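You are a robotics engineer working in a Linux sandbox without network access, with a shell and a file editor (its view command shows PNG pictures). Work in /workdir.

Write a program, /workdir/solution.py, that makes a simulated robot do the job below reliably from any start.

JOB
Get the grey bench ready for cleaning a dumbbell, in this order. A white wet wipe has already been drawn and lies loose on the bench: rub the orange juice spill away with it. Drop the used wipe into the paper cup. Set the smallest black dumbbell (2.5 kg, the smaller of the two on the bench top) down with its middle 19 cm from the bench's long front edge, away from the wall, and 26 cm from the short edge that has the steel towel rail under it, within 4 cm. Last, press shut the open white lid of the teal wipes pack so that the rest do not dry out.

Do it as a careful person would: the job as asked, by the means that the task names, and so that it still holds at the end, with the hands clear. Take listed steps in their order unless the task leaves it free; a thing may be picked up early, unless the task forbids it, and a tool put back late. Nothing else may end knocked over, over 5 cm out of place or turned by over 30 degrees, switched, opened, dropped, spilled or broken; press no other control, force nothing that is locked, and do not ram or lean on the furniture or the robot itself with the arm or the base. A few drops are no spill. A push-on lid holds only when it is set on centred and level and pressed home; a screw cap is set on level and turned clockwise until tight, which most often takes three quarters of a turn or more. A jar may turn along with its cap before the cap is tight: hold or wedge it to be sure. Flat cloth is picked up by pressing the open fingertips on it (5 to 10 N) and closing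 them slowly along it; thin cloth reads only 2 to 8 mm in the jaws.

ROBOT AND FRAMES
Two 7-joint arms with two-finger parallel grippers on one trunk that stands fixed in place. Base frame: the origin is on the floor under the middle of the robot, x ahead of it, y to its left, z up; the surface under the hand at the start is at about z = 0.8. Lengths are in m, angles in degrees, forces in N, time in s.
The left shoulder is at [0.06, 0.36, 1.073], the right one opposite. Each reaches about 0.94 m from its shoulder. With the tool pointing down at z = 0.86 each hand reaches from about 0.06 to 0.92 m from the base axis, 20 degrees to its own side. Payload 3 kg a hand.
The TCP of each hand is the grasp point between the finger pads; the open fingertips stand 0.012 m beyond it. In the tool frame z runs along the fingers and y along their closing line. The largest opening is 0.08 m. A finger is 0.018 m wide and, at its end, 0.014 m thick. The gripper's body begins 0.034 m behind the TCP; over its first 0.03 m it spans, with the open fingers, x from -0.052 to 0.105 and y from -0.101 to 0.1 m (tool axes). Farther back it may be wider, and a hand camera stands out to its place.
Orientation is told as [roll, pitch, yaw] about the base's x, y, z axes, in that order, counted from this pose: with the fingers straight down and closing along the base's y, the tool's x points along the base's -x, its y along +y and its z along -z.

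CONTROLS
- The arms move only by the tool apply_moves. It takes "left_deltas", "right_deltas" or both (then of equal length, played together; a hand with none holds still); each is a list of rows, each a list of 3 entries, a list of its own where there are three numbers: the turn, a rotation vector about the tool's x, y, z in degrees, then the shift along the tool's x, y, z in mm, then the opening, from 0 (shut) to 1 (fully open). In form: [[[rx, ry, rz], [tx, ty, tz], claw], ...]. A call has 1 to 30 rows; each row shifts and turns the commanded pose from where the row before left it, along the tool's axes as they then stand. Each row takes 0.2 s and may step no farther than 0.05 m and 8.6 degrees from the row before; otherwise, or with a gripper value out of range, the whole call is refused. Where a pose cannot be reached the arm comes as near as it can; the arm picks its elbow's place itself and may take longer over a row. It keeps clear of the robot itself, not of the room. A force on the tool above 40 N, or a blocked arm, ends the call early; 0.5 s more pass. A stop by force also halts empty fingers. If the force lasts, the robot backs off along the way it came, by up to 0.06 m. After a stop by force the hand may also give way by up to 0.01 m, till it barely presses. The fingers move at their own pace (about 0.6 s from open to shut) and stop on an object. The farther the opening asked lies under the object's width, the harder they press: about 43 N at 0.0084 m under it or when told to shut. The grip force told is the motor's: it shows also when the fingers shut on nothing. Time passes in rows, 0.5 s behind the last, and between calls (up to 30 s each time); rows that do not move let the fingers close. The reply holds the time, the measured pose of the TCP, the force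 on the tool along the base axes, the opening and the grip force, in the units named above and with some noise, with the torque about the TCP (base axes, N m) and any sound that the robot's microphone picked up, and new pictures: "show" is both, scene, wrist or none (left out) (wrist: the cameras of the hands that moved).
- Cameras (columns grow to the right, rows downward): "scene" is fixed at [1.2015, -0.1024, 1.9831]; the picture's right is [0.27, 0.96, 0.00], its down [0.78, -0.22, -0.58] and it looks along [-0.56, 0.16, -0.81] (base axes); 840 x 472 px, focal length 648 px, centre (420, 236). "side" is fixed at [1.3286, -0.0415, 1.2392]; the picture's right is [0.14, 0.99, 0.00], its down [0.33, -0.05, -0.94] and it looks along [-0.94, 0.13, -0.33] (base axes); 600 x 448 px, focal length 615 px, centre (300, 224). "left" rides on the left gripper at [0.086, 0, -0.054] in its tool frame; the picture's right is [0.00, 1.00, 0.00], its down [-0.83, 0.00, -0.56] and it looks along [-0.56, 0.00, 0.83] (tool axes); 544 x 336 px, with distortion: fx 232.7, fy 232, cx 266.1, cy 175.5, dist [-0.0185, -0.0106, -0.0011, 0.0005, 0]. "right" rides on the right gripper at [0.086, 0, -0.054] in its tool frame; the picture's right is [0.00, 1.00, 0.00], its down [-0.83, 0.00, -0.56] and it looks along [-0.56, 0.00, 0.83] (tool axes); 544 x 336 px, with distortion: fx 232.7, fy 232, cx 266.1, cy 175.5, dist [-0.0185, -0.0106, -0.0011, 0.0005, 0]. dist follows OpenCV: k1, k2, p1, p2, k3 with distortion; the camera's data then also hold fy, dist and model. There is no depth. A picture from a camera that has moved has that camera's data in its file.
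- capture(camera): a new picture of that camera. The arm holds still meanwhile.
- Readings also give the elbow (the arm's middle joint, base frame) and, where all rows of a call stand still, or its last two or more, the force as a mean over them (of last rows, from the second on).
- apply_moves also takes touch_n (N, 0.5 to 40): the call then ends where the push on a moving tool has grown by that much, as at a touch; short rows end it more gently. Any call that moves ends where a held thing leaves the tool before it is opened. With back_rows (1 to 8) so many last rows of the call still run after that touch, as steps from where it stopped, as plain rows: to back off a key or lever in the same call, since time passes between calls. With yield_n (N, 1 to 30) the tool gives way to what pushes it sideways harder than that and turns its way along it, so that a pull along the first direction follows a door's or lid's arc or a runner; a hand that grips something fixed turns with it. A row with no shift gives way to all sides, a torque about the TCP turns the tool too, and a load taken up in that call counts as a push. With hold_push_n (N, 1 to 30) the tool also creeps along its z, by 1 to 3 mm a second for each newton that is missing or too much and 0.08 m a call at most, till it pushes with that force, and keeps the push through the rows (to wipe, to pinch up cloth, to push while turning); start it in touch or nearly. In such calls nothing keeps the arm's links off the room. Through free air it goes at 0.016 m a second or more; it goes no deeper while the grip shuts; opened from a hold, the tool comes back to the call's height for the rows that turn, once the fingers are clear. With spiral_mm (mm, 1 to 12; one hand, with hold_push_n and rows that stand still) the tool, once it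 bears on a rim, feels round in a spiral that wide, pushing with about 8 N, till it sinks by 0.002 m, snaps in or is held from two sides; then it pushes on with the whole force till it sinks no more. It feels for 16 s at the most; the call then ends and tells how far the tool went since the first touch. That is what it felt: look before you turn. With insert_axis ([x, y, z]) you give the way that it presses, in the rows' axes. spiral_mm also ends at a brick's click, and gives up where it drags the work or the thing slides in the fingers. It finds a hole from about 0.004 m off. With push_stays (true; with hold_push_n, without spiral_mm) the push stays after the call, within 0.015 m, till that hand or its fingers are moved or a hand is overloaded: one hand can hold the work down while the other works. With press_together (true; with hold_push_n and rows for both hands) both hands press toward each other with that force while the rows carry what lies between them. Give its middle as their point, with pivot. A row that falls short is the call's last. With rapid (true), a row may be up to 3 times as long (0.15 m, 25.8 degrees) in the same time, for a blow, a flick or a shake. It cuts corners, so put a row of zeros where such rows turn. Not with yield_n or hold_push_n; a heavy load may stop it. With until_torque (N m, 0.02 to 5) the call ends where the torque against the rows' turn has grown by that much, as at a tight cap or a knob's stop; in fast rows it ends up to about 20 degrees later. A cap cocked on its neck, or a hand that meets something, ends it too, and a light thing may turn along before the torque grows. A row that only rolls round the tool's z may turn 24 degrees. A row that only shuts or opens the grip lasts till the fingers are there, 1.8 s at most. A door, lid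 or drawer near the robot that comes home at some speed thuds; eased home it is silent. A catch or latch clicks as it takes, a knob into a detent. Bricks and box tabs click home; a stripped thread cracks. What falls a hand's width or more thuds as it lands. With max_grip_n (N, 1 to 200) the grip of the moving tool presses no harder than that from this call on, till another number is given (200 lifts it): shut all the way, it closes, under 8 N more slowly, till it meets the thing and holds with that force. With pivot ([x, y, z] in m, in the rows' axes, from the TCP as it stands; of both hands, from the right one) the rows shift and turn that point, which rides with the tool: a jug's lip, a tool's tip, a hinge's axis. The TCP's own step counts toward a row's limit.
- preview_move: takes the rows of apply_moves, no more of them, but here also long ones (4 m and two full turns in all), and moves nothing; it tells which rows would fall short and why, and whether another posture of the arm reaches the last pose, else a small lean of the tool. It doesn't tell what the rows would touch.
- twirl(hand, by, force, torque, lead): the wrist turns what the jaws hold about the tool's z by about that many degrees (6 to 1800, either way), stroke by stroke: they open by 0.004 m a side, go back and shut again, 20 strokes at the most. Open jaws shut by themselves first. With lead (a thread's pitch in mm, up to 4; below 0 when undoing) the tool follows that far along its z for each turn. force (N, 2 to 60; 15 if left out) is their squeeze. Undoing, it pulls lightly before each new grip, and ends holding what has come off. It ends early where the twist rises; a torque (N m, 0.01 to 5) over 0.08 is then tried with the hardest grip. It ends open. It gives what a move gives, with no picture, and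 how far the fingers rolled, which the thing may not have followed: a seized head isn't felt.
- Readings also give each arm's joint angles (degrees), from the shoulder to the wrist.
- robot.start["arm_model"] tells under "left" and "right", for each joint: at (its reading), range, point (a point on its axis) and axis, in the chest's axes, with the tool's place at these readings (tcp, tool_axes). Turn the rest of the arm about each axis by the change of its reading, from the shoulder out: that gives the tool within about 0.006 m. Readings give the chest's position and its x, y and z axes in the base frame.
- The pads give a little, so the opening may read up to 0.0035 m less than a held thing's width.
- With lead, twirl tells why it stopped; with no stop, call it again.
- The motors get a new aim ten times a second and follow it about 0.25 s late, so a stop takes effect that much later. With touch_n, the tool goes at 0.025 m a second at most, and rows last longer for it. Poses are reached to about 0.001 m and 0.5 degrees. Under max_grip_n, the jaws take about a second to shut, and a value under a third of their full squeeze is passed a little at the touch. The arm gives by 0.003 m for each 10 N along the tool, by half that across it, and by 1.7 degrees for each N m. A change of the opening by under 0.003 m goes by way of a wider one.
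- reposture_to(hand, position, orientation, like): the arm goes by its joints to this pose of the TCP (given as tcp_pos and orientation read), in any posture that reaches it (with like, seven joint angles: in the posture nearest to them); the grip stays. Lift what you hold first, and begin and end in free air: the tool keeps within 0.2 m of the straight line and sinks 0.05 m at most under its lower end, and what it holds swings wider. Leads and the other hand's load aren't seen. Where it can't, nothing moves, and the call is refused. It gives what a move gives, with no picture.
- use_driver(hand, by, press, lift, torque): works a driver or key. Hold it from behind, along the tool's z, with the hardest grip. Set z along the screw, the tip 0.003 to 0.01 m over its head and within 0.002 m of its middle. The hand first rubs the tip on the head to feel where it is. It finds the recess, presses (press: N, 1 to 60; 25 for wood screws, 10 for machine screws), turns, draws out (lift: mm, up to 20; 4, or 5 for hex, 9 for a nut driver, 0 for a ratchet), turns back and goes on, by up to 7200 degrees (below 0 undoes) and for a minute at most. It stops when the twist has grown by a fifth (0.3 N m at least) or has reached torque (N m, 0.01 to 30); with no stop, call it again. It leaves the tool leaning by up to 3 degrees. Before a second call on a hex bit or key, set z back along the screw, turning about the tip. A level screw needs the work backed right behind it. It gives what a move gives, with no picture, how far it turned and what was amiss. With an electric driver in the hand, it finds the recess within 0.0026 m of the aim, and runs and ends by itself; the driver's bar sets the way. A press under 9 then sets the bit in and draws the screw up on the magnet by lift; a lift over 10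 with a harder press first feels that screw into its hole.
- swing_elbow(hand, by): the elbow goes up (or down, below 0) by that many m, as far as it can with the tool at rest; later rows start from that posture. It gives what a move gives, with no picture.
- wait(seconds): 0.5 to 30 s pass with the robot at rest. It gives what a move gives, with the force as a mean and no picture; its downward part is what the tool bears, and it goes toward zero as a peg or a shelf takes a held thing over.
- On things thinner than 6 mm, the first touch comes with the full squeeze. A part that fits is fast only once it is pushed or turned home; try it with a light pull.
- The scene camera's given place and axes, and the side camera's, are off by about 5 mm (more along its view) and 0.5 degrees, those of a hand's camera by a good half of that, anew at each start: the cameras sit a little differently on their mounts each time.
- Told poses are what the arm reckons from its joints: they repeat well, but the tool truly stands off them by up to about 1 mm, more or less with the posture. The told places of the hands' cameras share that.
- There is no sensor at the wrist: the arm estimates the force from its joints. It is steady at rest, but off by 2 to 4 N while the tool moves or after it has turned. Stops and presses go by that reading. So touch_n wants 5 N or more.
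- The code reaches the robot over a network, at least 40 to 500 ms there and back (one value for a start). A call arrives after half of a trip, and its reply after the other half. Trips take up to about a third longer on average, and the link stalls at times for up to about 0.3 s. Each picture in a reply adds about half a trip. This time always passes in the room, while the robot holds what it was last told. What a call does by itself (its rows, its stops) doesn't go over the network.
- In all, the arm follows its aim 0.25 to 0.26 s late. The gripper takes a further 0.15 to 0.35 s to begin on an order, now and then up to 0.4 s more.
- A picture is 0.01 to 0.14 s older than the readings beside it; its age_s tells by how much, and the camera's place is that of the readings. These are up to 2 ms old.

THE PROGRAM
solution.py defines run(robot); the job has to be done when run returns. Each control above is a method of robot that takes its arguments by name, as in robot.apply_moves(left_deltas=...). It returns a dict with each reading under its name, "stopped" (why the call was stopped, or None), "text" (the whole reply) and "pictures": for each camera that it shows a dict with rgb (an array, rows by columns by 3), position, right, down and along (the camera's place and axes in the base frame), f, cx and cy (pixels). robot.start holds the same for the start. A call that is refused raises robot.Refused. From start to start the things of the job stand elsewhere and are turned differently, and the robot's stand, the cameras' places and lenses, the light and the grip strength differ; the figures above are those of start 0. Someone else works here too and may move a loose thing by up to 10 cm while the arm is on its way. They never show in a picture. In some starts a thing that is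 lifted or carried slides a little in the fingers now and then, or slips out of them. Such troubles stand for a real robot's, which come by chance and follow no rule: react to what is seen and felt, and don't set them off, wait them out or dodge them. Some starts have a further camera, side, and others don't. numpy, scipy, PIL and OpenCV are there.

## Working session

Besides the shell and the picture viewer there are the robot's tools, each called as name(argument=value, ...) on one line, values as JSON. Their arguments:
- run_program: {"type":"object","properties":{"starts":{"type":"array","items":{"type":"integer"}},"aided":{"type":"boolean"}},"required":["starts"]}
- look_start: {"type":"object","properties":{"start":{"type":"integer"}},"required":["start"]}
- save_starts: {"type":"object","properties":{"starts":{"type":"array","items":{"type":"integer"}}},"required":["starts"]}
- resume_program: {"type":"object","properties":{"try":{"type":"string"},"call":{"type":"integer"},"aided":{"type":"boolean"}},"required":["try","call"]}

Start 0 reads:
time: 0.0
left_tcp_pos: [0.5147, 0.3188, 1.1547]
left_orientation: [0.1, 0.0, -0.1]
left_contact_force: [0.0, 0.0, 0.0]
left_torque: [0.0, 0.0, 0.0]
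left_width: 0.0799
left_finger_force: 0.1
left_joint angles: [-0.5, -18.6, 5.0, 126.1, 1.6, 72.6, 3.7]
left_elbow: [0.0371, 0.3531, 1.399]
right_tcp_pos: [0.6575, -0.1598, 1.1305]
right_orientation: [0.0, 0.0, 0.0]
right_contact_force: [0.0, 0.0, 0.0]
right_torque: [0.0, 0.0, 0.0]
right_width: 0.0799
right_finger_force: 0.1
right_joint angles: [14.1, 12.8, 5.0, 93.1, -1.2, 74.2, 19.3]
right_elbow: [0.204, -0.317, 1.363]
chest position: [0.0001, -0.0, 1.0729]
chest axes: [[1.0, -0.0002, 0.0], [0.0002, 1.0, 0.0], [0.0, 0.0, 1.0]]
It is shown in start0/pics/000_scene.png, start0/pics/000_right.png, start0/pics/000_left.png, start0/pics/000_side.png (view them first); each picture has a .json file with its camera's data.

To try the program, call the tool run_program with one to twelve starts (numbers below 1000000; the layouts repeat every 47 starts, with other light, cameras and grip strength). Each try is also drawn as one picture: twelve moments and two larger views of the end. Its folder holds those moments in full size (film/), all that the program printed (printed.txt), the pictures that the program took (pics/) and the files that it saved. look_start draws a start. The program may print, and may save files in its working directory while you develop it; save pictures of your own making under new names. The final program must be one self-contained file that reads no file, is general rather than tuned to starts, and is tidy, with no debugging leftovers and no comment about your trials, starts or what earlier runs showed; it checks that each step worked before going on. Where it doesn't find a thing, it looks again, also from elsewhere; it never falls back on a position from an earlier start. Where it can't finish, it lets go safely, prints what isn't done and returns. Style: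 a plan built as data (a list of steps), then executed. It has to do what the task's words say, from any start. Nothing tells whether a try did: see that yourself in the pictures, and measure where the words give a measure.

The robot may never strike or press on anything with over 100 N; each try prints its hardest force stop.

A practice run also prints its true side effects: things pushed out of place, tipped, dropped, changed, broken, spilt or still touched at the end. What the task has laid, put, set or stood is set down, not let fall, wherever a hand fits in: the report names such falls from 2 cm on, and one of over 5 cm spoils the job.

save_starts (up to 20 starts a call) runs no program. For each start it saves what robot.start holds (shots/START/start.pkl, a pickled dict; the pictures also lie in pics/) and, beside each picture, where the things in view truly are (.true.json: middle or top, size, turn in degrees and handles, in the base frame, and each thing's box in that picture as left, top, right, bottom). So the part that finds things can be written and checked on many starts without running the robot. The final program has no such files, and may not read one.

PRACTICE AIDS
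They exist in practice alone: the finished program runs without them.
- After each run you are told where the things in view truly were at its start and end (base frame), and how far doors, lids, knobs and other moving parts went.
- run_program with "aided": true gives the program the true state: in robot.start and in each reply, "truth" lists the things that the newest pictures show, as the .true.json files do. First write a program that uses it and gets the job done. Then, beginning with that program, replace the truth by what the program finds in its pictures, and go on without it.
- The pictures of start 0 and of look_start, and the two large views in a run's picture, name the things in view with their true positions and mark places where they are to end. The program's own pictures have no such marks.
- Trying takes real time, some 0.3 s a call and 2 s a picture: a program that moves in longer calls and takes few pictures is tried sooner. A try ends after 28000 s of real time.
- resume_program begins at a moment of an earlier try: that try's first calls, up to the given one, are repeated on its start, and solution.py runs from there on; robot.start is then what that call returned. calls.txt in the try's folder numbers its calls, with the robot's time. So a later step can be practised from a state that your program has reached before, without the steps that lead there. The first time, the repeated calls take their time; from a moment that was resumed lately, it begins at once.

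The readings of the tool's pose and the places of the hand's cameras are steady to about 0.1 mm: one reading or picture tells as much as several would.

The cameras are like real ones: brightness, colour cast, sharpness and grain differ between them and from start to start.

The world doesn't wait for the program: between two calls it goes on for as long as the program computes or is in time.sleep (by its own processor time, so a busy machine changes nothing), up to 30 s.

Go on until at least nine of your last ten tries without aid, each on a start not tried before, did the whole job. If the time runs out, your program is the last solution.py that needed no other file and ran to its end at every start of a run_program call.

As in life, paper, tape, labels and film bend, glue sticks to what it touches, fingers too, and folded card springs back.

```bash
cd /workdir; ls -laR . | head -50; cat start0/pics/*.json; python3 -c "import numpy, scipy, cv2, PIL, sys; print(sys.version, numpy.__version__, scipy.__version__, cv2.__version__, PIL.__version__)"; nproc; free -g
```

```text
.:
total 16
drwxr-xr-x  4 agent agent 4096 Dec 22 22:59 .
drwxr-xr-x 22 root  root  4096 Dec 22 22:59 ..
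drwxr-xr-x  2 agent agent 4096 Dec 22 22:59 pics
drwxr-xr-x  3 agent agent 4096 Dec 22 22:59 start0

./pics:
total 8
drwxr-xr-x 2 agent agent 4096 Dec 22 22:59 .
drwxr-xr-x 4 agent agent 4096 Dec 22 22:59 ..

./start0:
total 12
drwxr-xr-x 3 agent agent 4096 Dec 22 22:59 .
drwxr-xr-x 4 agent agent 4096 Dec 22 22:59 ..
drwxr-xr-x 2 agent agent 4096 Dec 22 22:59 pics

./start0/pics:
total 1388
drwxr-xr-x 2 agent agent   4096 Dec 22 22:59 .
drwxr-xr-x 3 agent agent   4096 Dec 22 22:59 ..
-rw-r--r-- 1 agent agent    276 Jan  1  1970 000_left.json
-rw-r--r-- 1 agent agent 248709 Jan  1  1970 000_left.png
-rw-r--r-- 1 agent agent    274 Jan  1  1970 000_right.json
-rw-r--r-- 1 agent agent 220863 Jan  1  1970 000_right.png
-rw-r--r-- 1 agent agent    198 Jan  1  1970 000_scene.json
-rw-r--r-- 1 agent agent 547846 Jan  1  1970 000_scene.png
-rw-r--r-- 1 agent agent    197 Jan  1  1970 000_side.json
-rw-r--r-- 1 agent agent 373414 Jan  1  1970 000_side.png
{"position": [0.4287, 0.3181, 1.2099], "right": [0.0014, 1.0, 0.0004], "down": [0.8274, -0.0013, 0.5616], "along": [0.5616, -0.0004, -0.8274], "f": 232.7, "cx": 266.1, "cy": 175.5, "fy": 232.0, "dist": [-0.0185, -0.0106, -0.0011, 0.0005, 0], "model": "radial", "age_s": 0.107}{"position": [0.5709, -0.1597, 1.1849], "right": [0.0005, 1.0, -0.001], "down": [0.827, 0.0003, 0.5622], "along": [0.5622, -0.0011, -0.827], "f": 232.7, "cx": 266.1, "cy": 175.5, "fy": 232.0, "dist": [-0.0185, -0.0106, -0.0011, 0.0005, 0], "model": "radial", "age_s": 0.103}{"position": [1.2015, -0.1024, 1.9831], "right": [0.2713, 0.9625, 0.0], "down": [0.7832, -0.2207, -0.5813], "along": [-0.5595, 0.1577, -0.8137], "f": 648.4, "cx": 420.0, "cy": 236.0, "age_s": 0.098}{"position": [1.3286, -0.0415, 1.2392], "right": [0.1389, 0.9903, 0.0], "down": [0.3262, -0.0458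, -0.9442], "along": [-0.935, 0.1312, -0.3294], "f": 615.4, "cx": 300.0, "cy": 224.0, "age_s": 0.099}3.13.15 (main, Aug  5 2026, 12:25:43) [GCC 15.3.0] 2.3.5 1.16.1 4.12.0 12.3.0
2
               total        used        free      shared  buff/cache   available
Mem:               3           0           3           0           0           3
Swap:              0           0           0
```

View /workdir/start0/pics/000_scene.png

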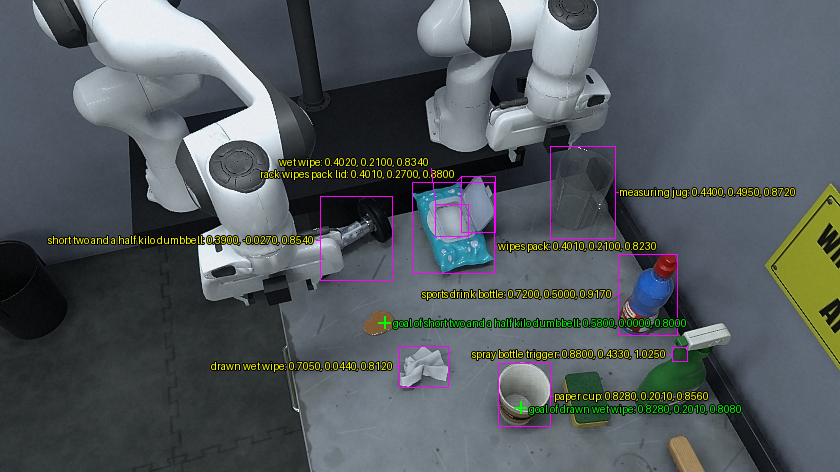

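View /workdir/start0/pics/000_right.png

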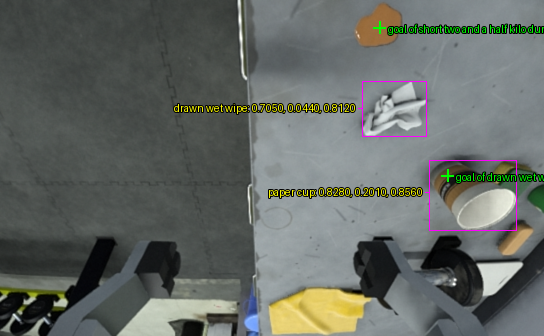

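View /workdir/start0/pics/000_left.png

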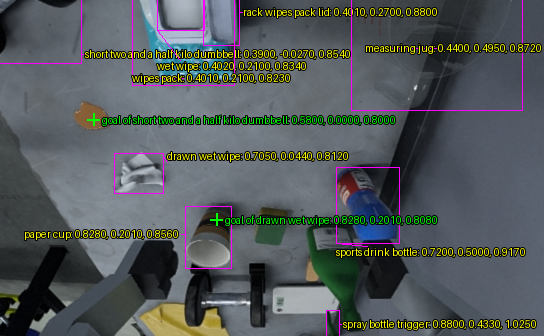

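View /workdir/start0/pics/000_side.png

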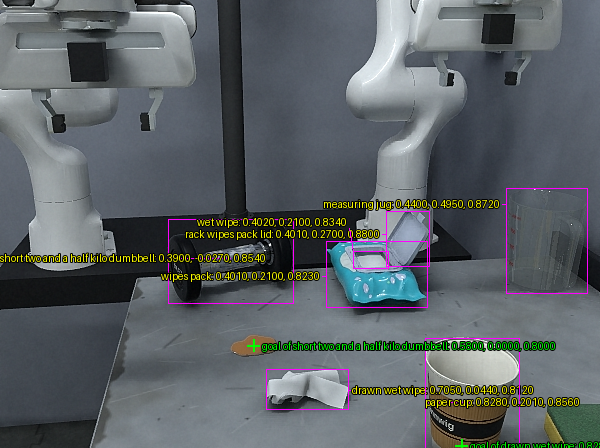

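save_starts(starts=[0,1,2,3,4,5,6,7,8,9,10,11,12,13,14,15,16,17,18,19])

```text
shots/0: start.pkl, pics/000_scene.true.json, pics/000_right.true.json, pics/000_left.true.json, pics/000_side.true.json
shots/1: start.pkl, pics/000_scene.true.json, pics/000_right.true.json, pics/000_left.true.json, pics/000_side.true.json
shots/2: start.pkl, pics/000_scene.true.json, pics/000_right.true.json, pics/000_left.true.json, pics/000_side.true.json
shots/3: start.pkl, pics/000_scene.true.json, pics/000_right.true.json, pics/000_left.true.json, pics/000_side.true.json
shots/4: start.pkl, pics/000_scene.true.json, pics/000_right.true.json, pics/000_left.true.json, pics/000_side.true.json
shots/5: start.pkl, pics/000_scene.true.json, pics/000_right.true.json, pics/000_left.true.json, pics/000_side.true.json
shots/6: start.pkl, pics/000_scene.true.json, pics/000_right.true.json, pics/000_left.true.json, pics/000_side.true.json
shots/7: start.pkl, pics/000_scene.true.json, pics/000_right.true.json, pics/000_left.true.json, pics/000_side.true.json
shots/8: start.pkl, pics/000_scene.true.json, pics/000_right.true.json, pics/000_left.true.json, pics/000_side.true.json
shots/9: start.pkl, pics/000_scene.true.json, pics/000_right.true.json, pics/000_left.true.json, pics/000_side.true.json
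shots/10: start.pkl, pics/000_scene.true.json, pics/000_right.true.json, pics/000_left.true.json, pics/000_side.true.json
shots/11: start.pkl, pics/000_scene.true.json, pics/000_right.true.json, pics/000_left.true.json, pics/000_side.true.json
shots/12: start.pkl, pics/000_scene.true.json, pics/000_right.true.json, pics/000_left.true.json, pics/000_side.true.json
shots/13: start.pkl, pics/000_scene.true.json, pics/000_right.true.json, pics/000_left.true.json, pics/000_side.true.json
shots/14: start.pkl, pics/000_scene.true.json, pics/000_right.true.json, pics/000_left.true.json, pics/000_side.true.json
shots/15: start.pkl, pics/000_scene.true.json, pics/000_right.true.json, pics/000_left.true.json, pics/000_side.true.json
shots/16: start.pkl, pics/000_scene.true.json, pics/000_right.true.json, pics/000_left.true.json, pics/000_side.true.json
shots/17: start.pkl, pics/000_scene.true.json, pics/000_right.true.json, pics/000_left.true.json, pics/000_side.true.json
shots/18: start.pkl, pics/000_scene.true.json, pics/000_right.true.json, pics/000_left.true.json, pics/000_side.true.json
shots/19: start.pkl, pics/000_scene.true.json, pics/000_right.true.json, pics/000_left.true.json, pics/000_side.true.json
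```

look_start(start=1)

```text
time: 0.0
left_tcp_pos: [0.569, 0.353, 1.1936]
left_orientation: [0.0, 0.0, 0.0]
left_contact_force: [0.0, 0.0, 0.0]
left_torque: [0.0, 0.0, 0.0]
left_width: 0.0802
left_finger_force: 0.0
left_joint angles: [5.0, -9.7, -3.8, 111.5, -0.7, 78.2, 1.3]
left_elbow: [0.0881, 0.3631, 1.3982]
right_tcp_pos: [0.5934, -0.1019, 1.1846]
right_orientation: [0.0, 0.0, 0.0]
right_contact_force: [0.0, 0.0, 0.0]
right_torque: [0.0, 0.0, 0.0]
right_width: 0.0802
right_finger_force: 0.0
right_joint angles: [21.8, 5.4, 4.3, 95.0, -0.4, 79.6, 26.1]
right_elbow: [0.1608, -0.3131, 1.38]
chest position: [-0.0, 0.0, 1.073]
chest axes: [[1.0, -0.0002, 0.0], [0.0002, 1.0, 0.0], [0.0, 0.0, 1.0]]
pictures: runs/002_start1/pics/000_scene.png, runs/002_start1/pics/000_right.png, runs/002_start1/pics/000_left.png, runs/002_start1/pics/000_side.png
```

```bash
cd /workdir; ls shots/0 shots/0/pics runs/*; for c in scene right left side; do echo $c; cat shots/0/pics/000_$c.true.json; echo; done; python3 -c "
import pickle
s=pickle.load(open('shots/0/start.pkl','rb'))
for k,v in s.items():
    if k=='pictures':
        for c,p in v.items(): print(c,{a:(b if a!='rgb' else b.shape) for a,b in p.items()})
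    else: print(k,repr(v))
"
```

```text
runs/002_start1:
pics

shots/0:
pics
start.pkl

shots/0/pics:
000_left.json
000_left.png
000_left.true.json
000_right.json
000_right.png
000_right.true.json
000_scene.json
000_scene.png
000_scene.true.json
000_side.json
000_side.png
000_side.true.json
scene
{"time_s": 0.0, "things": [{"name": "drawn wet wipe", "centre": [0.705, 0.044, 0.812], "corners": [[0.734, 0.008, 0.825], [0.737, 0.092, 0.8], [0.653, 0.071, 0.8], [0.675, 0.028, 0.805]], "top_z": 0.838, "own_corners": [[0.672, 0.033, 0.811], [0.715, 0.006, 0.804], [0.737, 0.092, 0.8], [0.653, 0.071, 0.8]], "lies_open": 0.25, "box": [399, 346, 448, 387]}, {"name": "paper cup", "centre": [0.828, 0.201, 0.856], "size": [0.09, 0.088, 0.112], "yaw": 13.0, "tilt": 0, "foot_top_z": [0.8, 0.912], "box": [498, 363, 550, 426]}, {"name": "short two and a half kilo dumbbell", "centre": [0.39, -0.027, 0.854], "size": [0.108, 0.181, 0.108], "yaw": -159.0, "tilt": 0, "foot_top_z": [0.8, 0.908], "box": [320, 196, 392, 280]}, {"name": "cleaning bench top", "top": [1.02, 0.19, 0.8], "size": [0.72, 1.36], "yaw": -90.0}, {"name": "rack wipes pack lid", "centre": [0.401, 0.27, 0.88], "handles": [[0.401, 0.29, 0.917]], "moves": "turns", "axis": [-1.0, 0.0, 0.0], "pivot": [0.401, 0.247, 0.85], "now": 120.1, "shut_open": [0.0, 150.0], "box": [461, 176, 495, 232]}, {"name": "measuring jug", "centre": [0.44, 0.495, 0.872], "size": [0.173, 0.12, 0.145], "yaw": 0.0, "tilt": 0, "foot_top_z": [0.8, 0.945], "handles": [[0.52, 0.495, 0.88]], "box": [550, 146, 615, 238]}, {"name": "wet wipe", "centre": [0.402, 0.21, 0.834], "corners": [[0.482, 0.183, 0.833], [0.482, 0.237, 0.833], [0.322, 0.237, 0.833], [0.322, 0.183, 0.833]], "top_z": 0.834, "own_corners": [[0.322, 0.228, 0.833], [0.322, 0.192, 0.834], [0.482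, 0.192, 0.834], [0.482, 0.228, 0.833]], "lies_open": 0.4, "box": [435, 204, 468, 236]}, {"name": "wipes pack", "centre": [0.401, 0.21, 0.823], "size": [0.114, 0.224, 0.047], "yaw": -90.0, "tilt": 0, "foot_top_z": [0.8, 0.847], "box": [412, 182, 494, 273]}, {"name": "sports drink bottle", "centre": [0.72, 0.5, 0.917], "size": [0.066, 0.066, 0.235], "yaw": 0.0, "tilt": 0, "foot_top_z": [0.8, 1.035], "box": [618, 254, 677, 335]}, {"name": "spray bottle trigger", "centre": [0.88, 0.433, 1.025], "handles": [[0.88, 0.426, 1.02]], "moves": "turns", "axis": [1.0, 0.0, 0.0], "pivot": [0.88, 0.437, 1.048], "now": -0.0, "shut_open": [0.0, 20.0], "box": [672, 347, 687, 361]}]}
right
{"time_s": 0.0, "things": [{"name": "drawn wet wipe", "centre": [0.705, 0.044, 0.812], "corners": [[0.734, 0.008, 0.825], [0.737, 0.092, 0.8], [0.653, 0.071, 0.8], [0.675, 0.028, 0.805]], "top_z": 0.838, "own_corners": [[0.672, 0.033, 0.811], [0.715, 0.006, 0.804], [0.737, 0.092, 0.8], [0.653, 0.071, 0.8]], "lies_open": 0.25, "box": [362, 81, 426, 136]}, {"name": "paper cup", "centre": [0.828, 0.201, 0.856], "size": [0.09, 0.088, 0.112], "yaw": 13.0, "tilt": 0, "foot_top_z": [0.8, 0.912], "box": [429, 160, 516, 230]}, {"name": "short two and a half kilo dumbbell", "centre": [0.39, -0.027, 0.854], "size": [0.108, 0.181, 0.108], "yaw": -159.0, "tilt": 0, "foot_top_z": [0.8, 0.908]}, {"name": "cleaning bench top", "top": [1.02, 0.19, 0.8], "size": [0.72, 1.36], "yaw": -90.0}, {"name": "rack wipes pack lid", "centre": [0.401, 0.27, 0.88], "handles": [[0.401, 0.29, 0.917]], "moves": "turns", "axis": [-1.0, 0.0, 0.0], "pivot": [0.401, 0.247, 0.85], "now": 120.1, "shut_open": [0.0, 150.0]}, {"name": "measuring jug", "centre": [0.44, 0.495, 0.872], "size": [0.173, 0.12, 0.145], "yaw": 0.0, "tilt": 0, "foot_top_z":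 [0.8, 0.945], "handles": [[0.52, 0.495, 0.88]]}, {"name": "wet wipe", "centre": [0.402, 0.21, 0.834], "corners": [[0.482, 0.183, 0.833], [0.482, 0.237, 0.833], [0.322, 0.237, 0.833], [0.322, 0.183, 0.833]], "top_z": 0.834, "own_corners": [[0.322, 0.228, 0.833], [0.322, 0.192, 0.834], [0.482, 0.192, 0.834], [0.482, 0.228, 0.833]], "lies_open": 0.4}, {"name": "wipes pack", "centre": [0.401, 0.21, 0.823], "size": [0.114, 0.224, 0.047], "yaw": -90.0, "tilt": 0, "foot_top_z": [0.8, 0.847]}, {"name": "sports drink bottle", "centre": [0.72, 0.5, 0.917], "size": [0.066, 0.066, 0.235], "yaw": 0.0, "tilt": 0, "foot_top_z": [0.8, 1.035]}, {"name": "spray bottle trigger", "centre": [0.88, 0.433, 1.025], "handles": [[0.88, 0.426, 1.02]], "moves": "turns", "axis": [1.0, 0.0, 0.0], "pivot": [0.88, 0.437, 1.048], "now": -0.0, "shut_open": [0.0, 20.0]}]}
left
{"time_s": 0.0, "things": [{"name": "drawn wet wipe", "centre": [0.705, 0.044, 0.812], "corners": [[0.734, 0.008, 0.825], [0.737, 0.092, 0.8], [0.653, 0.071, 0.8], [0.675, 0.028, 0.805]], "top_z": 0.838, "own_corners": [[0.672, 0.033, 0.811], [0.715, 0.006, 0.804], [0.737, 0.092, 0.8], [0.653, 0.071, 0.8]], "lies_open": 0.25, "box": [114, 153, 163, 193]}, {"name": "paper cup", "centre": [0.828, 0.201, 0.856], "size": [0.09, 0.088, 0.112], "yaw": 13.0, "tilt": 0, "foot_top_z": [0.8, 0.912], "box": [185, 206, 231, 268]}, {"name": "short two and a half kilo dumbbell", "centre": [0.39, -0.027, 0.854], "size": [0.108, 0.181, 0.108], "yaw": -159.0, "tilt": 0, "foot_top_z": [0.8, 0.908], "box": [-29, -14, 81, 63]}, {"name": "cleaning bench top", "top": [1.02, 0.19, 0.8], "size": [0.72, 1.36], "yaw": -90.0}, {"name": "rack wipes pack lid", "centre": [0.401, 0.27, 0.88], "handles": [[0.401, 0.29, 0.917]], "moves": "turns", "axis": [-1.0, 0.0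, 0.0], "pivot": [0.401, 0.247, 0.85], "now": 120.1, "shut_open": [0.0, 150.0], "box": [203, -20, 239, 45]}, {"name": "measuring jug", "centre": [0.44, 0.495, 0.872], "size": [0.173, 0.12, 0.145], "yaw": 0.0, "tilt": 0, "foot_top_z": [0.8, 0.945], "handles": [[0.52, 0.495, 0.88]], "box": [351, -19, 522, 110]}, {"name": "wet wipe", "centre": [0.402, 0.21, 0.834], "corners": [[0.482, 0.183, 0.833], [0.482, 0.237, 0.833], [0.322, 0.237, 0.833], [0.322, 0.183, 0.833]], "top_z": 0.834, "own_corners": [[0.322, 0.228, 0.833], [0.322, 0.192, 0.834], [0.482, 0.192, 0.834], [0.482, 0.228, 0.833]], "lies_open": 0.4, "box": [157, -19, 204, 30]}, {"name": "wipes pack", "centre": [0.401, 0.21, 0.823], "size": [0.114, 0.224, 0.047], "yaw": -90.0, "tilt": 0, "foot_top_z": [0.8, 0.847], "box": [132, -20, 234, 85]}, {"name": "sports drink bottle", "centre": [0.72, 0.5, 0.917], "size": [0.066, 0.066, 0.235], "yaw": 0.0, "tilt": 0, "foot_top_z": [0.8, 1.035], "box": [336, 167, 399, 243]}, {"name": "spray bottle trigger", "centre": [0.88, 0.433, 1.025], "handles": [[0.88, 0.426, 1.02]], "moves": "turns", "axis": [1.0, 0.0, 0.0], "pivot": [0.88, 0.437, 1.048], "now": -0.0, "shut_open": [0.0, 20.0], "box": [326, 310, 339, 340]}]}
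side
{"time_s": 0.0, "things": [{"name": "drawn wet wipe", "centre": [0.705, 0.044, 0.812], "corners": [[0.734, 0.008, 0.825], [0.737, 0.092, 0.8], [0.653, 0.071, 0.8], [0.675, 0.028, 0.805]], "top_z": 0.838, "own_corners": [[0.672, 0.033, 0.811], [0.715, 0.006, 0.804], [0.737, 0.092, 0.8], [0.653, 0.071, 0.8]], "lies_open": 0.25, "box": [266, 369, 348, 409]}, {"name": "paper cup", "centre": [0.828, 0.201, 0.856], "size": [0.09, 0.088, 0.112], "yaw": 13.0, "tilt": 0, "foot_top_z": [0.8, 0.912], "box": [425, 338, 519, 448]}, {"name": "short two and a half kilo dumbbell", "centre": [0.39, -0.027, 0.854], "size": [0.108, 0.181, 0.108], "yaw": -159.0, "tilt": 0, "foot_top_z": [0.8, 0.908], "box": [168, 219, 293, 303]}, {"name": "cleaning bench top", "top": [1.02, 0.19, 0.8], "size": [0.72, 1.36], "yaw": -90.0}, {"name": "rack wipes pack lid", "centre": [0.401, 0.27, 0.88], "handles": [[0.401, 0.29, 0.917]], "moves": "turns", "axis": [-1.0, 0.0, 0.0], "pivot": [0.401, 0.247, 0.85], "now": 120.1, "shut_open": [0.0, 150.0], "box": [386, 211, 429, 266]}, {"name": "measuring jug", "centre": [0.44, 0.495, 0.872], "size": [0.173, 0.12, 0.145], "yaw": 0.0, "tilt": 0, "foot_top_z": [0.8, 0.945], "handles": [[0.52, 0.495, 0.88]], "box": [506, 188, 587, 293]}, {"name": "wet wipe", "centre": [0.402, 0.21, 0.834], "corners": [[0.482, 0.183, 0.833], [0.482, 0.237, 0.833], [0.322, 0.237, 0.833], [0.322, 0.183, 0.833]], "top_z": 0.834, "own_corners": [[0.322, 0.228, 0.833], [0.322, 0.192, 0.834], [0.482, 0.192, 0.834], [0.482, 0.228, 0.833]], "lies_open": 0.4, "box": [353, 251, 388, 268]}, {"name": "wipes pack", "centre": [0.401, 0.21, 0.823], "size": [0.114, 0.224, 0.047], "yaw": -90.0, "tilt": 0, "foot_top_z": [0.8, 0.847], "box": [326, 241, 427, 307]}, {"name": "sports drink bottle", "centre":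 [0.72, 0.5, 0.917], "size": [0.066, 0.066, 0.235], "yaw": 0.0, "tilt": 0, "foot_top_z": [0.8, 1.035]}, {"name": "spray bottle trigger", "centre": [0.88, 0.433, 1.025], "handles": [[0.88, 0.426, 1.02]], "moves": "turns", "axis": [1.0, 0.0, 0.0], "pivot": [0.88, 0.437, 1.048], "now": -0.0, "shut_open": [0.0, 20.0]}]}
stopped None
text 'time: 0.0\nleft_tcp_pos: [0.5147, 0.3188, 1.1547]\nleft_orientation: [0.1, 0.0, -0.1]\nleft_contact_force: [0.0, 0.0, 0.0]\nleft_torque: [0.0, 0.0, 0.0]\nleft_width: 0.0799\nleft_finger_force: 0.1\nleft_joint angles: [-0.5, -18.6, 5.0, 126.1, 1.6, 72.6, 3.7]\nleft_elbow: [0.0371, 0.3531, 1.399]\nright_tcp_pos: [0.6575, -0.1598, 1.1305]\nright_orientation: [0.0, 0.0, 0.0]\nright_contact_force: [0.0, 0.0, 0.0]\nright_torque: [0.0, 0.0, 0.0]\nright_width: 0.0799\nright_finger_force: 0.1\nright_joint angles: [14.1, 12.8, 5.0, 93.1, -1.2, 74.2, 19.3]\nright_elbow: [0.204, -0.317, 1.363]\nchest position: [0.0001, -0.0, 1.0729]\nchest axes: [[1.0, -0.0002, 0.0], [0.0002, 1.0, 0.0], [0.0, 0.0, 1.0]]'
time 0.0
left_tcp_pos [0.5147, 0.3188, 1.1547]
left_orientation [0.1, 0.0, -0.1]
left_contact_force [0.0, 0.0, 0.0]
left_torque [0.0, 0.0, 0.0]
left_width 0.0799
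left_finger_force 0.1
left_joint angles [-0.5, -18.6, 5.0, 126.1, 1.6, 72.6, 3.7]
left_elbow [0.0371, 0.3531, 1.399]
right_tcp_pos [0.6575, -0.1598, 1.1305]
right_orientation [0.0, 0.0, 0.0]
right_contact_force [0.0, 0.0, 0.0]
right_torque [0.0, 0.0, 0.0]
right_width 0.0799
right_finger_force 0.1
right_joint angles [14.1, 12.8, 5.0, 93.1, -1.2, 74.2, 19.3]
right_elbow [0.204, -0.317, 1.363]
chest position [0.0001, -0.0, 1.0729]
chest axes [[1.0, -0.0002, 0.0], [0.0002, 1.0, 0.0], [0.0, 0.0, 1.0]]
scene {'position': array([ 1.2015, -0.1024,  1.9831]), 'right': array([0.2713, 0.9625, 0.    ]), 'down': array([ 0.7832, -0.2207, -0.5813]), 'along': array([-0.5595,  0.1577, -0.8137]), 'f': 648.4, 'cx': 420.0, 'cy': 236.0, 'age_s': 0.098, 'rgb': (472, 840, 3)}
right {'position': array([ 0.5709, -0.1597,  1.1849]), 'right': array([ 5.e-04,  1.e+00, -1.e-03]), 'down': array([8.270e-01, 3.000e-04, 5.622e-01]), 'along': array([ 0.5622, -0.0011, -0.827 ]), 'f': 232.7, 'cx': 266.1, 'cy': 175.5, 'fy': 232.0, 'dist': array([-0.0185, -0.0106, -0.0011,  0.0005,  0.    ]), 'model': 'radial', 'age_s': 0.103, 'rgb': (336, 544, 3)}
left {'position': array([0.4287, 0.3181, 1.2099]), 'right': array([1.4e-03, 1.0e+00, 4.0e-04]), 'down': array([ 0.8274, -0.0013,  0.5616]), 'along': array([ 5.616e-01, -4.000e-04, -8.274e-01]), 'f': 232.7, 'cx': 266.1, 'cy': 175.5, 'fy': 232.0, 'dist': array([-0.0185, -0.0106, -0.0011,  0.0005,  0.    ]), 'model': 'radial', 'age_s': 0.107, 'rgb': (336, 544, 3)}
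side {'position': array([ 1.3286, -0.0415,  1.2392]), 'right': array([0.1389, 0.9903, 0.    ]), 'down': array([ 0.3262, -0.0458, -0.9442]), 'along': array([-0.935 ,  0.1312, -0.3294]), 'f': 615.4, 'cx': 300.0, 'cy': 224.0, 'age_s': 0.099, 'rgb': (448, 600, 3)}
arm_model {'left': {'at': [-0.53, -18.65, 5.04, 126.08, 1.64, 72.55, 3.72], 'range': [[-164.0, 164.0], [-99.0, 99.0], [-164.0, 164.0], [6.0, 174.0], [-164.0, 164.0], [-33.0, 179.0], [-209.0, 119.0]], 'point': [[0.06, 0.36, 0.0], [0.06, 0.36, 0.0], [-0.041, 0.3591, 0.2994], [0.0369, 0.3525, 0.3257], [0.4269, 0.3246, 0.2889], [0.4269, 0.3246, 0.2889], [0.5147, 0.3189, 0.1818]], 'axis': [[0.0, 0.0, -1.0], [-0.0092, 1.0, 0.0], [0.3198, 0.0029, -0.9475], [0.0741, 0.9969, 0.0281], [-0.9517, 0.0623, 0.3006], [0.0656, 0.9979, 0.0008], [0.0007, -0.0009, 1.0]], 'slides': [False, False, False, False, False, False, False], 'tcp': [0.5146, 0.319, 0.0818], 'tool_axes': [[-1.0, 0.0007, 0.0007], [0.0007, 1.0, 0.0009], [-0.0007, 0.0009, -1.0]]}, 'right': {'at': [14.09, 12.79, 5.01, 93.1, -1.17, 74.17, 19.28], 'range': [[-164.0, 164.0], [-99.0, 99.0], [-164.0, 164.0], [6.0, 174.0], [-164.0, 164.0], [-33.0, 179.0], [-209.0, 119.0]], 'point': [[0.06, -0.36, 0.0], [0.06, -0.36, 0.0], [0.1278, -0.343, 0.3082], [0.2038, -0.3165, 0.29], [0.5743, -0.1886, 0.2645], [0.5743, -0.1886, 0.2645], [0.6574, -0.1596, 0.1575]], 'axis': [[0.0, 0.0, 1.0], [-0.2434, 0.9699, 0.0], [0.2147, 0.0539, 0.9752], [-0.325, 0.9455, 0.0193], [0.9081, 0.3177, -0.2729], [-0.3304, 0.9439, -0.0004], [0.0001, -0.0004, -1.0]], 'slides': [False, False, False, False, False, False, False], 'tcp': [0.6574, -0.1596, 0.0575], 'tool_axes': [[-1.0, -0.0002, -0.0001], [-0.0002, 1.0, -0.0004], [0.0001, -0.0004, -1.0]]}}
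```

View /workdir/runs/002_start1/pics/000_scene.png

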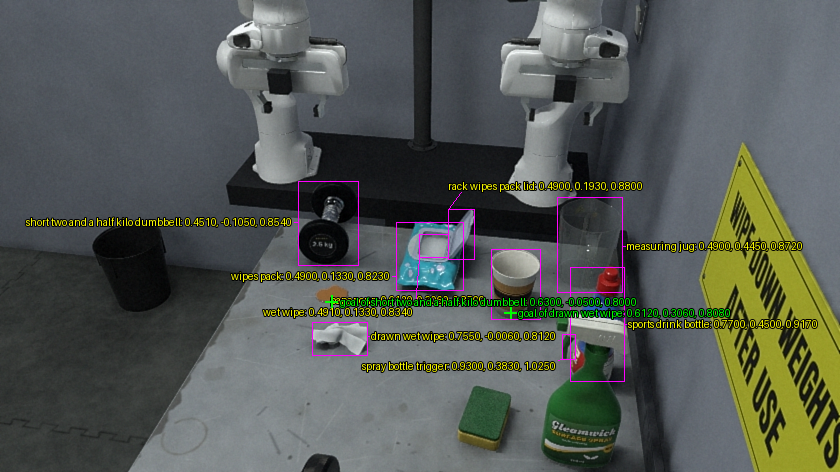

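```bash
cd /workdir; mkdir -p dev; cat > dev/table.py <<'E'
import json,pickle,glob,os,sys,numpy as np
np.set_printoptions(precision=3,suppress=True,linewidth=200)
for s in sorted(int(x) for x in os.listdir('shots')):
    st=pickle.load(open(f'shots/{s}/start.pkl','rb'))
    T={}
    for f in glob.glob(f'shots/{s}/pics/*.true.json'):
        for t in json.load(open(f))['things']: T[t['name']]=t
    b=T['cleaning bench top']
    print(s,'cams',list(st['pictures']),'scene',st['pictures']['scene']['position'],round(st['pictures']['scene']['f']),'bench',b['top'],b['size'],b['yaw'],'L',st['left_tcp_pos'],'R',st['right_tcp_pos'])
    o=np.array([b['top'][0]-0.68,b['top'][1]-0.36,0])
    for n,t in T.items():
        if n in('cleaning bench top','wet wipe','spray bottle trigger'): continue
        print('    ',n[:20].ljust(20),np.array(t['centre'])-o,t.get('yaw'),t.get('size',''),t.get('now',''),t.get('axis',''),t.get('top_z',''))
E
python3 dev/table.py
```

```text
0 cams ['scene', 'right', 'left', 'side'] scene [ 1.202 -0.102  1.983] 648 bench [1.02, 0.19, 0.8] [0.72, 1.36] -90.0 L [0.5147, 0.3188, 1.1547] R [0.6575, -0.1598, 1.1305]
     drawn wet wipe       [0.365 0.214 0.812] None    0.838
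     paper cup            [0.488 0.371 0.856] 13.0 [0.09, 0.088, 0.112]   
     short two and a half [0.05  0.143 0.854] -159.0 [0.108, 0.181, 0.108]   
     rack wipes pack lid  [0.061 0.44  0.88 ] None  120.1 [-1.0, 0.0, 0.0] 
     measuring jug        [0.1   0.665 0.872] 0.0 [0.173, 0.12, 0.145]   
     wipes pack           [0.061 0.38  0.823] -90.0 [0.114, 0.224, 0.047]   
     sports drink bottle  [0.38  0.67  0.917] 0.0 [0.066, 0.066, 0.235]   
1 cams ['scene', 'right', 'left', 'side'] scene [1.583 0.292 1.649] 648 bench [1.07, 0.14, 0.8] [0.72, 1.36] -90.0 L [0.569, 0.353, 1.1936] R [0.5934, -0.1019, 1.1846]
     drawn wet wipe       [0.365 0.214 0.812] None    0.838
     paper cup            [0.222 0.526 0.856] -108.0 [0.09, 0.088, 0.112]   
     short two and a half [0.061 0.115 0.854] 97.0 [0.108, 0.181, 0.108]   
     rack wipes pack lid  [0.1   0.413 0.88 ] None  120.1 [-1.0, 0.0, 0.0] 
     measuring jug        [0.1   0.665 0.872] 0.0 [0.173, 0.12, 0.145]   
     sports drink bottle  [0.38  0.67  0.917] 0.0 [0.066, 0.066, 0.235]   
     wipes pack           [0.1   0.353 0.823] -90.0 [0.114, 0.224, 0.047]   
2 cams ['scene', 'right', 'left', 'side'] scene [0.968 0.203 1.68 ] 470 bench [0.97, 0.14, 0.8] [0.72, 1.36] -90.0 L [0.5346, 0.3549, 1.204] R [0.6407, -0.2138, 1.1541]
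     drawn wet wipe       [0.365 0.214 0.812] None    0.838
     paper cup            [0.32  0.482 0.856] -178.0 [0.09, 0.088, 0.112]   
     short two and a half [0.082 0.133 0.854] -164.0 [0.108, 0.181, 0.108]   
     rack wipes pack lid  [0.1   0.407 0.88 ] None  120.1 [-1.0, 0.0, 0.0] 
     sports drink bottle  [0.38  0.67  0.917] 0.0 [0.066, 0.066, 0.235]   
     measuring jug        [0.1   0.665 0.872] 0.0 [0.173, 0.12, 0.145]   
     surface spray bottle [0.54  0.64  0.935] 90.0 [0.111, 0.058, 0.27]   
3 cams ['scene', 'right', 'left', 'side'] scene [1.44  0.418 1.796] 648 bench [1.07, 0.14, 0.8] [0.72, 1.36] -90.0 L [0.5665, 0.3546, 1.2158] R [0.6596, -0.1962, 1.1657]
     drawn wet wipe       [0.365 0.214 0.812] None    0.838
     paper cup            [0.308 0.54  0.856] 41.0 [0.09, 0.088, 0.112]   
     short two and a half [0.051 0.102 0.854] -10.0 [0.108, 0.181, 0.108]   
     rack wipes pack lid  [0.1   0.404 0.88 ] None  120.1 [-1.0, 0.0, 0.0] 
     measuring jug        [0.1   0.665 0.872] 0.0 [0.173, 0.12, 0.145]   
     sports drink bottle  [0.38  0.67  0.917] 0.0 [0.066, 0.066, 0.235]   
4 cams ['scene', 'right', 'left', 'side'] scene [ 0.468 -0.634  1.445] 640 bench [1.07, 0.14, 0.8] [0.72, 1.36] -90.0 L [0.5239, 0.3176, 1.197] R [0.6582, -0.1721, 1.1833]
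     drawn wet wipe       [0.365 0.214 0.812] None    0.838
     paper cup            [0.26  0.571 0.856] 79.0 [0.09, 0.088, 0.112]   
     short two and a half [0.091 0.134 0.854] 21.0 [0.108, 0.181, 0.108]   
     rack wipes pack lid  [0.1   0.469 0.88 ] None  120.1 [-1.0, 0.0, 0.0] 
     measuring jug        [0.1   0.665 0.872] 0.0 [0.173, 0.12, 0.145]   
     wipes pack           [0.1   0.409 0.823] -90.0 [0.114, 0.224, 0.047]   
     sports drink bottle  [0.38  0.67  0.917] 0.0 [0.066, 0.066, 0.235]   
5 cams ['scene', 'right', 'left', 'side'] scene [1.156 0.14  1.543] 503 bench [1.02, 0.14, 0.8] [0.72, 1.36] -90.0 L [0.4609, 0.3488, 1.1906] R [0.644, -0.1849, 1.1994]
     drawn wet wipe       [0.365 0.214 0.812] None    0.838
     paper cup            [0.372 0.493 0.856] -103.0 [0.09, 0.088, 0.112]   
     short two and a half [0.112 0.158 0.854] -172.0 [0.108, 0.181, 0.108]   
     rack wipes pack lid  [0.1   0.486 0.88 ] None  120.1 [-1.0, 0.0, 0.0] 
     measuring jug        [0.1   0.665 0.872] 0.0 [0.173, 0.12, 0.145]   
     wipes pack           [0.1   0.426 0.823] -90.0 [0.114, 0.224, 0.047]   
     sports drink bottle  [0.38  0.67  0.917] 0.0 [0.066, 0.066, 0.235]   
6 cams ['scene', 'right', 'left', 'side'] scene [ 0.867 -0.552  1.42 ] 648 bench [1.02, 0.19, 0.8] [0.72, 1.36] -90.0 L [0.4188, 0.3253, 1.1299] R [0.4834, -0.0399, 1.1883]
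     drawn wet wipe       [0.365 0.214 0.812] None    0.838
     paper cup            [0.453 0.317 0.856] -165.0 [0.09, 0.088, 0.112]   
     short two and a half [0.066 0.135 0.854] -150.0 [0.108, 0.181, 0.108]   
     rack wipes pack lid  [0.1   0.481 0.88 ] None  120.1 [-1.0, 0.0, 0.0] 
     measuring jug        [0.1   0.665 0.872] 0.0 [0.173, 0.12, 0.145]   
     wipes pack           [0.1   0.421 0.823] -90.0 [0.114, 0.224, 0.047]   
     sports drink bottle  [0.38  0.67  0.917] 0.0 [0.066, 0.066, 0.235]   
7 cams ['scene', 'right', 'left', 'side'] scene [ 1.454 -0.476  1.623] 648 bench [1.07, 0.14, 0.8] [0.72, 1.36] -90.0 L [0.5195, 0.3746, 1.1554] R [0.6366, -0.1992, 1.1724]
     drawn wet wipe       [0.365 0.214 0.812] None    0.838
     paper cup            [0.384 0.566 0.856] 161.0 [0.09, 0.088, 0.112]   
     short two and a half [0.085 0.078 0.854] 13.0 [0.108, 0.181, 0.108]   
     rack wipes pack lid  [0.066 0.44  0.88 ] None  120.1 [-1.0, 0.0, 0.0] 
     measuring jug        [0.1   0.665 0.872] 0.0 [0.173, 0.12, 0.145]   
     sports drink bottle  [0.38  0.67  0.917] 0.0 [0.066, 0.066, 0.235]   
     wipes pack           [0.066 0.38  0.823] -90.0 [0.114, 0.224, 0.047]   
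8 cams ['scene', 'right', 'left', 'side'] scene [1.49  0.056 1.818] 648 bench [1.07, 0.14, 0.8] [0.72, 1.36] -90.0 L [0.4699, 0.274, 1.129] R [0.5589, -0.1571, 1.1858]
     drawn wet wipe       [0.365 0.214 0.812] None    0.838
     paper cup            [0.27  0.604 0.856] -116.0 [0.09, 0.088, 0.112]   
     short two and a half [0.084 0.12  0.854] 175.0 [0.108, 0.181, 0.108]   
     rack wipes pack lid  [0.078 0.44  0.88 ] None  120.1 [-1.0, 0.0, 0.0] 
     measuring jug        [0.1   0.665 0.872] 0.0 [0.173, 0.12, 0.145]   
     wipes pack           [0.078 0.38  0.823] -90.0 [0.114, 0.224, 0.047]   
     sports drink bottle  [0.38  0.67  0.917] 0.0 [0.066, 0.066, 0.235]   
9 cams ['scene', 'right', 'left', 'side'] scene [1.403 0.155 1.835] 648 bench [1.02, 0.14, 0.8] [0.72, 1.36] -90.0 L [0.5171, 0.3378, 1.1287] R [0.6656, -0.1903, 1.1388]
     drawn wet wipe       [0.365 0.214 0.812] None    0.838
     paper cup            [0.488 0.327 0.856] -124.0 [0.09, 0.088, 0.112]   
     short two and a half [0.079 0.1   0.854] 142.0 [0.108, 0.181, 0.108]   
     rack wipes pack lid  [0.065 0.44  0.88 ] None  120.1 [-1.0, 0.0, 0.0] 
     measuring jug        [0.1   0.665 0.872] 0.0 [0.173, 0.12, 0.145]   
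     sports drink bottle  [0.38  0.67  0.917] 0.0 [0.066, 0.066, 0.235]   
     wipes pack           [0.065 0.38  0.823] -90.0 [0.114, 0.224, 0.047]   
     surface spray bottle [0.54  0.64  0.935] 90.0 [0.111, 0.058, 0.27]   
10 cams ['scene', 'right', 'left', 'side'] scene [1.027 0.383 1.647] 512 bench [1.02, 0.14, 0.8] [0.72, 1.36] -90.0 L [0.5498, 0.3334, 1.2022] R [0.6534, -0.1068, 1.1277]
     drawn wet wipe       [0.365 0.214 0.812] None    0.838
     paper cup            [0.323 0.497 0.856] -121.0 [0.09, 0.088, 0.112]   
     short two and a half [0.065 0.107 0.854] -85.0 [0.108, 0.181, 0.108]   
     rack wipes pack lid  [0.1   0.463 0.88 ] None  120.1 [-1.0, 0.0, 0.0] 
     sports drink bottle  [0.38  0.67  0.917] 0.0 [0.066, 0.066, 0.235]   
     measuring jug        [0.1   0.665 0.872] 0.0 [0.173, 0.12, 0.145]   
     wipes pack           [0.1   0.403 0.823] -90.0 [0.114, 0.224, 0.047]   
11 cams ['scene', 'right', 'left', 'side'] scene [ 1.125 -0.348  1.514] 619 bench [1.07, 0.14, 0.8] [0.72, 1.36] -90.0 L [0.5648, 0.3747, 1.1684] R [0.4766, -0.0903, 1.221]
     drawn wet wipe       [0.365 0.214 0.812] None    0.838
     paper cup            [0.323 0.428 0.856] 178.0 [0.09, 0.088, 0.112]   
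     short two and a half [0.037 0.122 0.854] 178.0 [0.108, 0.181, 0.108]   
     rack wipes pack lid  [0.1   0.489 0.88 ] None  120.1 [-1.0, 0.0, 0.0] 
     measuring jug        [0.1   0.665 0.872] 0.0 [0.173, 0.12, 0.145]   
     sports drink bottle  [0.38  0.67  0.917] 0.0 [0.066, 0.066, 0.235]   
     wipes pack           [0.1   0.429 0.823] -90.0 [0.114, 0.224, 0.047]   
12 cams ['scene', 'right', 'left', 'side'] scene [ 0.983 -0.377  1.512] 631 bench [1.02, 0.19, 0.8] [0.72, 1.36] -90.0 L [0.4646, 0.305, 1.1688] R [0.5185, -0.0343, 1.1426]
     drawn wet wipe       [0.365 0.214 0.812] None    0.838
     paper cup            [0.291 0.339 0.856] -83.0 [0.09, 0.088, 0.112]   
     short two and a half [0.057 0.151 0.854] 158.0 [0.108, 0.181, 0.108]   
     rack wipes pack lid  [0.1   0.478 0.88 ] None  120.1 [-1.0, 0.0, 0.0] 
     wipes pack           [0.1   0.418 0.823] -90.0 [0.114, 0.224, 0.047]   
     measuring jug        [0.1   0.665 0.872] 0.0 [0.173, 0.12, 0.145]   
     sports drink bottle  [0.38  0.67  0.917] 0.0 [0.066, 0.066, 0.235]   
13 cams ['scene', 'right', 'left', 'side'] scene [ 1.196 -0.175  1.459] 551 bench [0.97, 0.14, 0.8] [0.72, 1.36] -90.0 L [0.5806, 0.3483, 1.186] R [0.6021, -0.2416, 1.1763]
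     drawn wet wipe       [0.365 0.214 0.812] None    0.838
     paper cup            [0.532 0.353 0.856] -13.0 [0.09, 0.088, 0.112]   
     short two and a half [0.114 0.113 0.854] -5.0 [0.108, 0.181, 0.108]   
     rack wipes pack lid  [0.1   0.408 0.88 ] None  120.1 [-1.0, 0.0, 0.0] 
     sports drink bottle  [0.38  0.67  0.917] 0.0 [0.066, 0.066, 0.235]   
     measuring jug        [0.1   0.665 0.872] 0.0 [0.173, 0.12, 0.145]   
     surface spray bottle [0.54  0.64  0.935] 90.0 [0.111, 0.058, 0.27]   
     sponge               [0.51  0.5   0.816] None    0.832
14 cams ['scene', 'right', 'left', 'side'] scene [ 0.261 -0.622  1.419] 576 bench [1.02, 0.14, 0.8] [0.72, 1.36] -90.0 L [0.5574, 0.3937, 1.1893] R [0.5372, -0.0921, 1.1847]
     drawn wet wipe       [0.365 0.214 0.812] None    0.838
     paper cup            [0.343 0.39  0.856] -177.0 [0.09, 0.088, 0.112]   
     short two and a half [0.091 0.103 0.854] 11.0 [0.108, 0.181, 0.108]   
     rack wipes pack lid  [0.078 0.44  0.88 ] None  120.1 [-1.0, 0.0, 0.0] 
     sports drink bottle  [0.38  0.67  0.917] 0.0 [0.066, 0.066, 0.235]   
     measuring jug        [0.1   0.665 0.872] 0.0 [0.173, 0.12, 0.145]   
     surface spray bottle [0.54  0.64  0.935] 90.0 [0.111, 0.058, 0.27]   
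15 cams ['scene', 'right', 'left', 'side'] scene [ 1.134 -0.146  1.567] 521 bench [1.02, 0.14, 0.8] [0.72, 1.36] -90.0 L [0.5061, 0.2867, 1.2065] R [0.6573, -0.2226, 1.181]
     drawn wet wipe       [0.365 0.214 0.812] None    0.838
     paper cup            [0.485 0.373 0.856] -103.0 [0.09, 0.088, 0.112]   
     short two and a half [0.12  0.11  0.854] 2.0 [0.108, 0.181, 0.108]   
     rack wipes pack lid  [0.1   0.399 0.88 ] None  120.1 [-1.0, 0.0, 0.0] 
     measuring jug        [0.1   0.665 0.872] 0.0 [0.173, 0.12, 0.145]   
     sports drink bottle  [0.38  0.67  0.917] 0.0 [0.066, 0.066, 0.235]   
     wipes pack           [0.1   0.339 0.823] -90.0 [0.114, 0.224, 0.047]   
16 cams ['scene', 'right', 'left', 'side'] scene [ 1.111 -0.383  1.437] 648 bench [1.02, 0.14, 0.8] [0.72, 1.36] -90.0 L [0.5346, 0.341, 1.1695] R [0.6212, -0.1337, 1.2099]
     drawn wet wipe       [0.365 0.214 0.812] None    0.838
     paper cup            [0.45  0.356 0.856] 2.0 [0.09, 0.088, 0.112]   
     short two and a half [0.058 0.105 0.854] -150.0 [0.108, 0.181, 0.108]   
     rack wipes pack lid  [0.1   0.465 0.88 ] None  120.1 [-1.0, 0.0, 0.0] 
     measuring jug        [0.1   0.665 0.872] 0.0 [0.173, 0.12, 0.145]   
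     sports drink bottle  [0.38  0.67  0.917] 0.0 [0.066, 0.066, 0.235]   
     wipes pack           [0.1   0.405 0.823] -90.0 [0.114, 0.224, 0.047]   
     surface spray bottle [0.54  0.64  0.935] 90.0 [0.111, 0.058, 0.27]   
17 cams ['scene', 'right', 'left', 'side'] scene [1.073 0.156 1.713] 483 bench [1.07, 0.19, 0.8] [0.72, 1.36] -90.0 L [0.4559, 0.3991, 1.2278] R [0.5687, -0.1366, 1.1505]
     drawn wet wipe       [0.365 0.214 0.812] None    0.838
     paper cup            [0.301 0.489 0.856] 11.0 [0.09, 0.088, 0.112]   
     short two and a half [0.089 0.141 0.854] 20.0 [0.108, 0.181, 0.108]   
     rack wipes pack lid  [0.1   0.472 0.88 ] None  120.1 [-1.0, 0.0, 0.0] 
     measuring jug        [0.1   0.665 0.872] 0.0 [0.173, 0.12, 0.145]   
     wipes pack           [0.1   0.412 0.823] -90.0 [0.114, 0.224, 0.047]   
18 cams ['scene', 'right', 'left', 'side'] scene [1.56  0.495 1.609] 648 bench [1.02, 0.24, 0.8] [0.72, 1.36] -90.0 L [0.4184, 0.3608, 1.2176] R [0.4825, -0.0499, 1.1745]
     drawn wet wipe       [0.365 0.214 0.812] None    0.838
     paper cup            [0.165 0.541 0.856] 8.0 [0.09, 0.088, 0.112]   
     short two and a half [0.051 0.152 0.854] -175.0 [0.108, 0.181, 0.108]   
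     rack wipes pack lid  [0.1   0.479 0.88 ] None  120.1 [-1.0, 0.0, 0.0] 
     measuring jug        [0.1   0.665 0.872] 0.0 [0.173, 0.12, 0.145]   
     wipes pack           [0.1   0.419 0.823] -90.0 [0.114, 0.224, 0.047]   
19 cams ['scene', 'right', 'left', 'side'] scene [ 0.512 -0.532  1.601] 648 bench [1.02, 0.14, 0.8] [0.72, 1.36] -90.0 L [0.5306, 0.2964, 1.1526] R [0.6115, -0.0938, 1.1289]
     drawn wet wipe       [0.365 0.214 0.812] None    0.838
     paper cup            [0.43  0.344 0.856] 6.0 [0.09, 0.088, 0.112]   
     short two and a half [0.062 0.139 0.854] 105.0 [0.108, 0.181, 0.108]   
     rack wipes pack lid  [0.1   0.495 0.88 ] None  120.1 [-1.0, 0.0, 0.0] 
     measuring jug        [0.1   0.665 0.872] 0.0 [0.173, 0.12, 0.145]   
     sports drink bottle  [0.38  0.67  0.917] 0.0 [0.066, 0.066, 0.235]   
     wipes pack           [0.1   0.435 0.823] -90.0 [0.114, 0.224, 0.047]   
```

```bash
cd /workdir; cat > dev/mont.py <<'E'
import sys,cv2,numpy as np
def mont(files,out,cols,scale=1.0,labels=None):
    ims=[cv2.imread(f) if isinstance(f,str) else f for f in files]
    h=max(i.shape[0] for i in ims); w=max(i.shape[1] for i in ims)
    rows=(len(ims)+cols-1)//cols
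    M=np.zeros((rows*h,cols*w,3),np.uint8)
    for k,i in enumerate(ims):
        i=i.copy()
        lab=labels[k] if labels else (files[k][-34:] if isinstance(files[k],str) else str(k))
        cv2.putText(i,lab,(4,14),0,0.45,(0,255,255),1)
        M[k//cols*h:k//cols*h+i.shape[0],k%cols*w:k%cols*w+i.shape[1]]=i
    if scale!=1: M=cv2.resize(M,None,fx=scale,fy=scale,interpolation=cv2.INTER_AREA if scale<1 else cv2.INTER_CUBIC)
    cv2.imwrite(out,M)
if __name__=='__main__':
    mont(sys.argv[4:],sys.argv[1],int(sys.argv[2]),float(sys.argv[3]))
E
mkdir -p view; python3 dev/mont.py view/a.png 3 0.75 $(for s in 0 1 2 3 4 5 6 7 8 9 10 11; do echo shots/$s/pics/000_scene.png; done)
```

```text
(no output)
```

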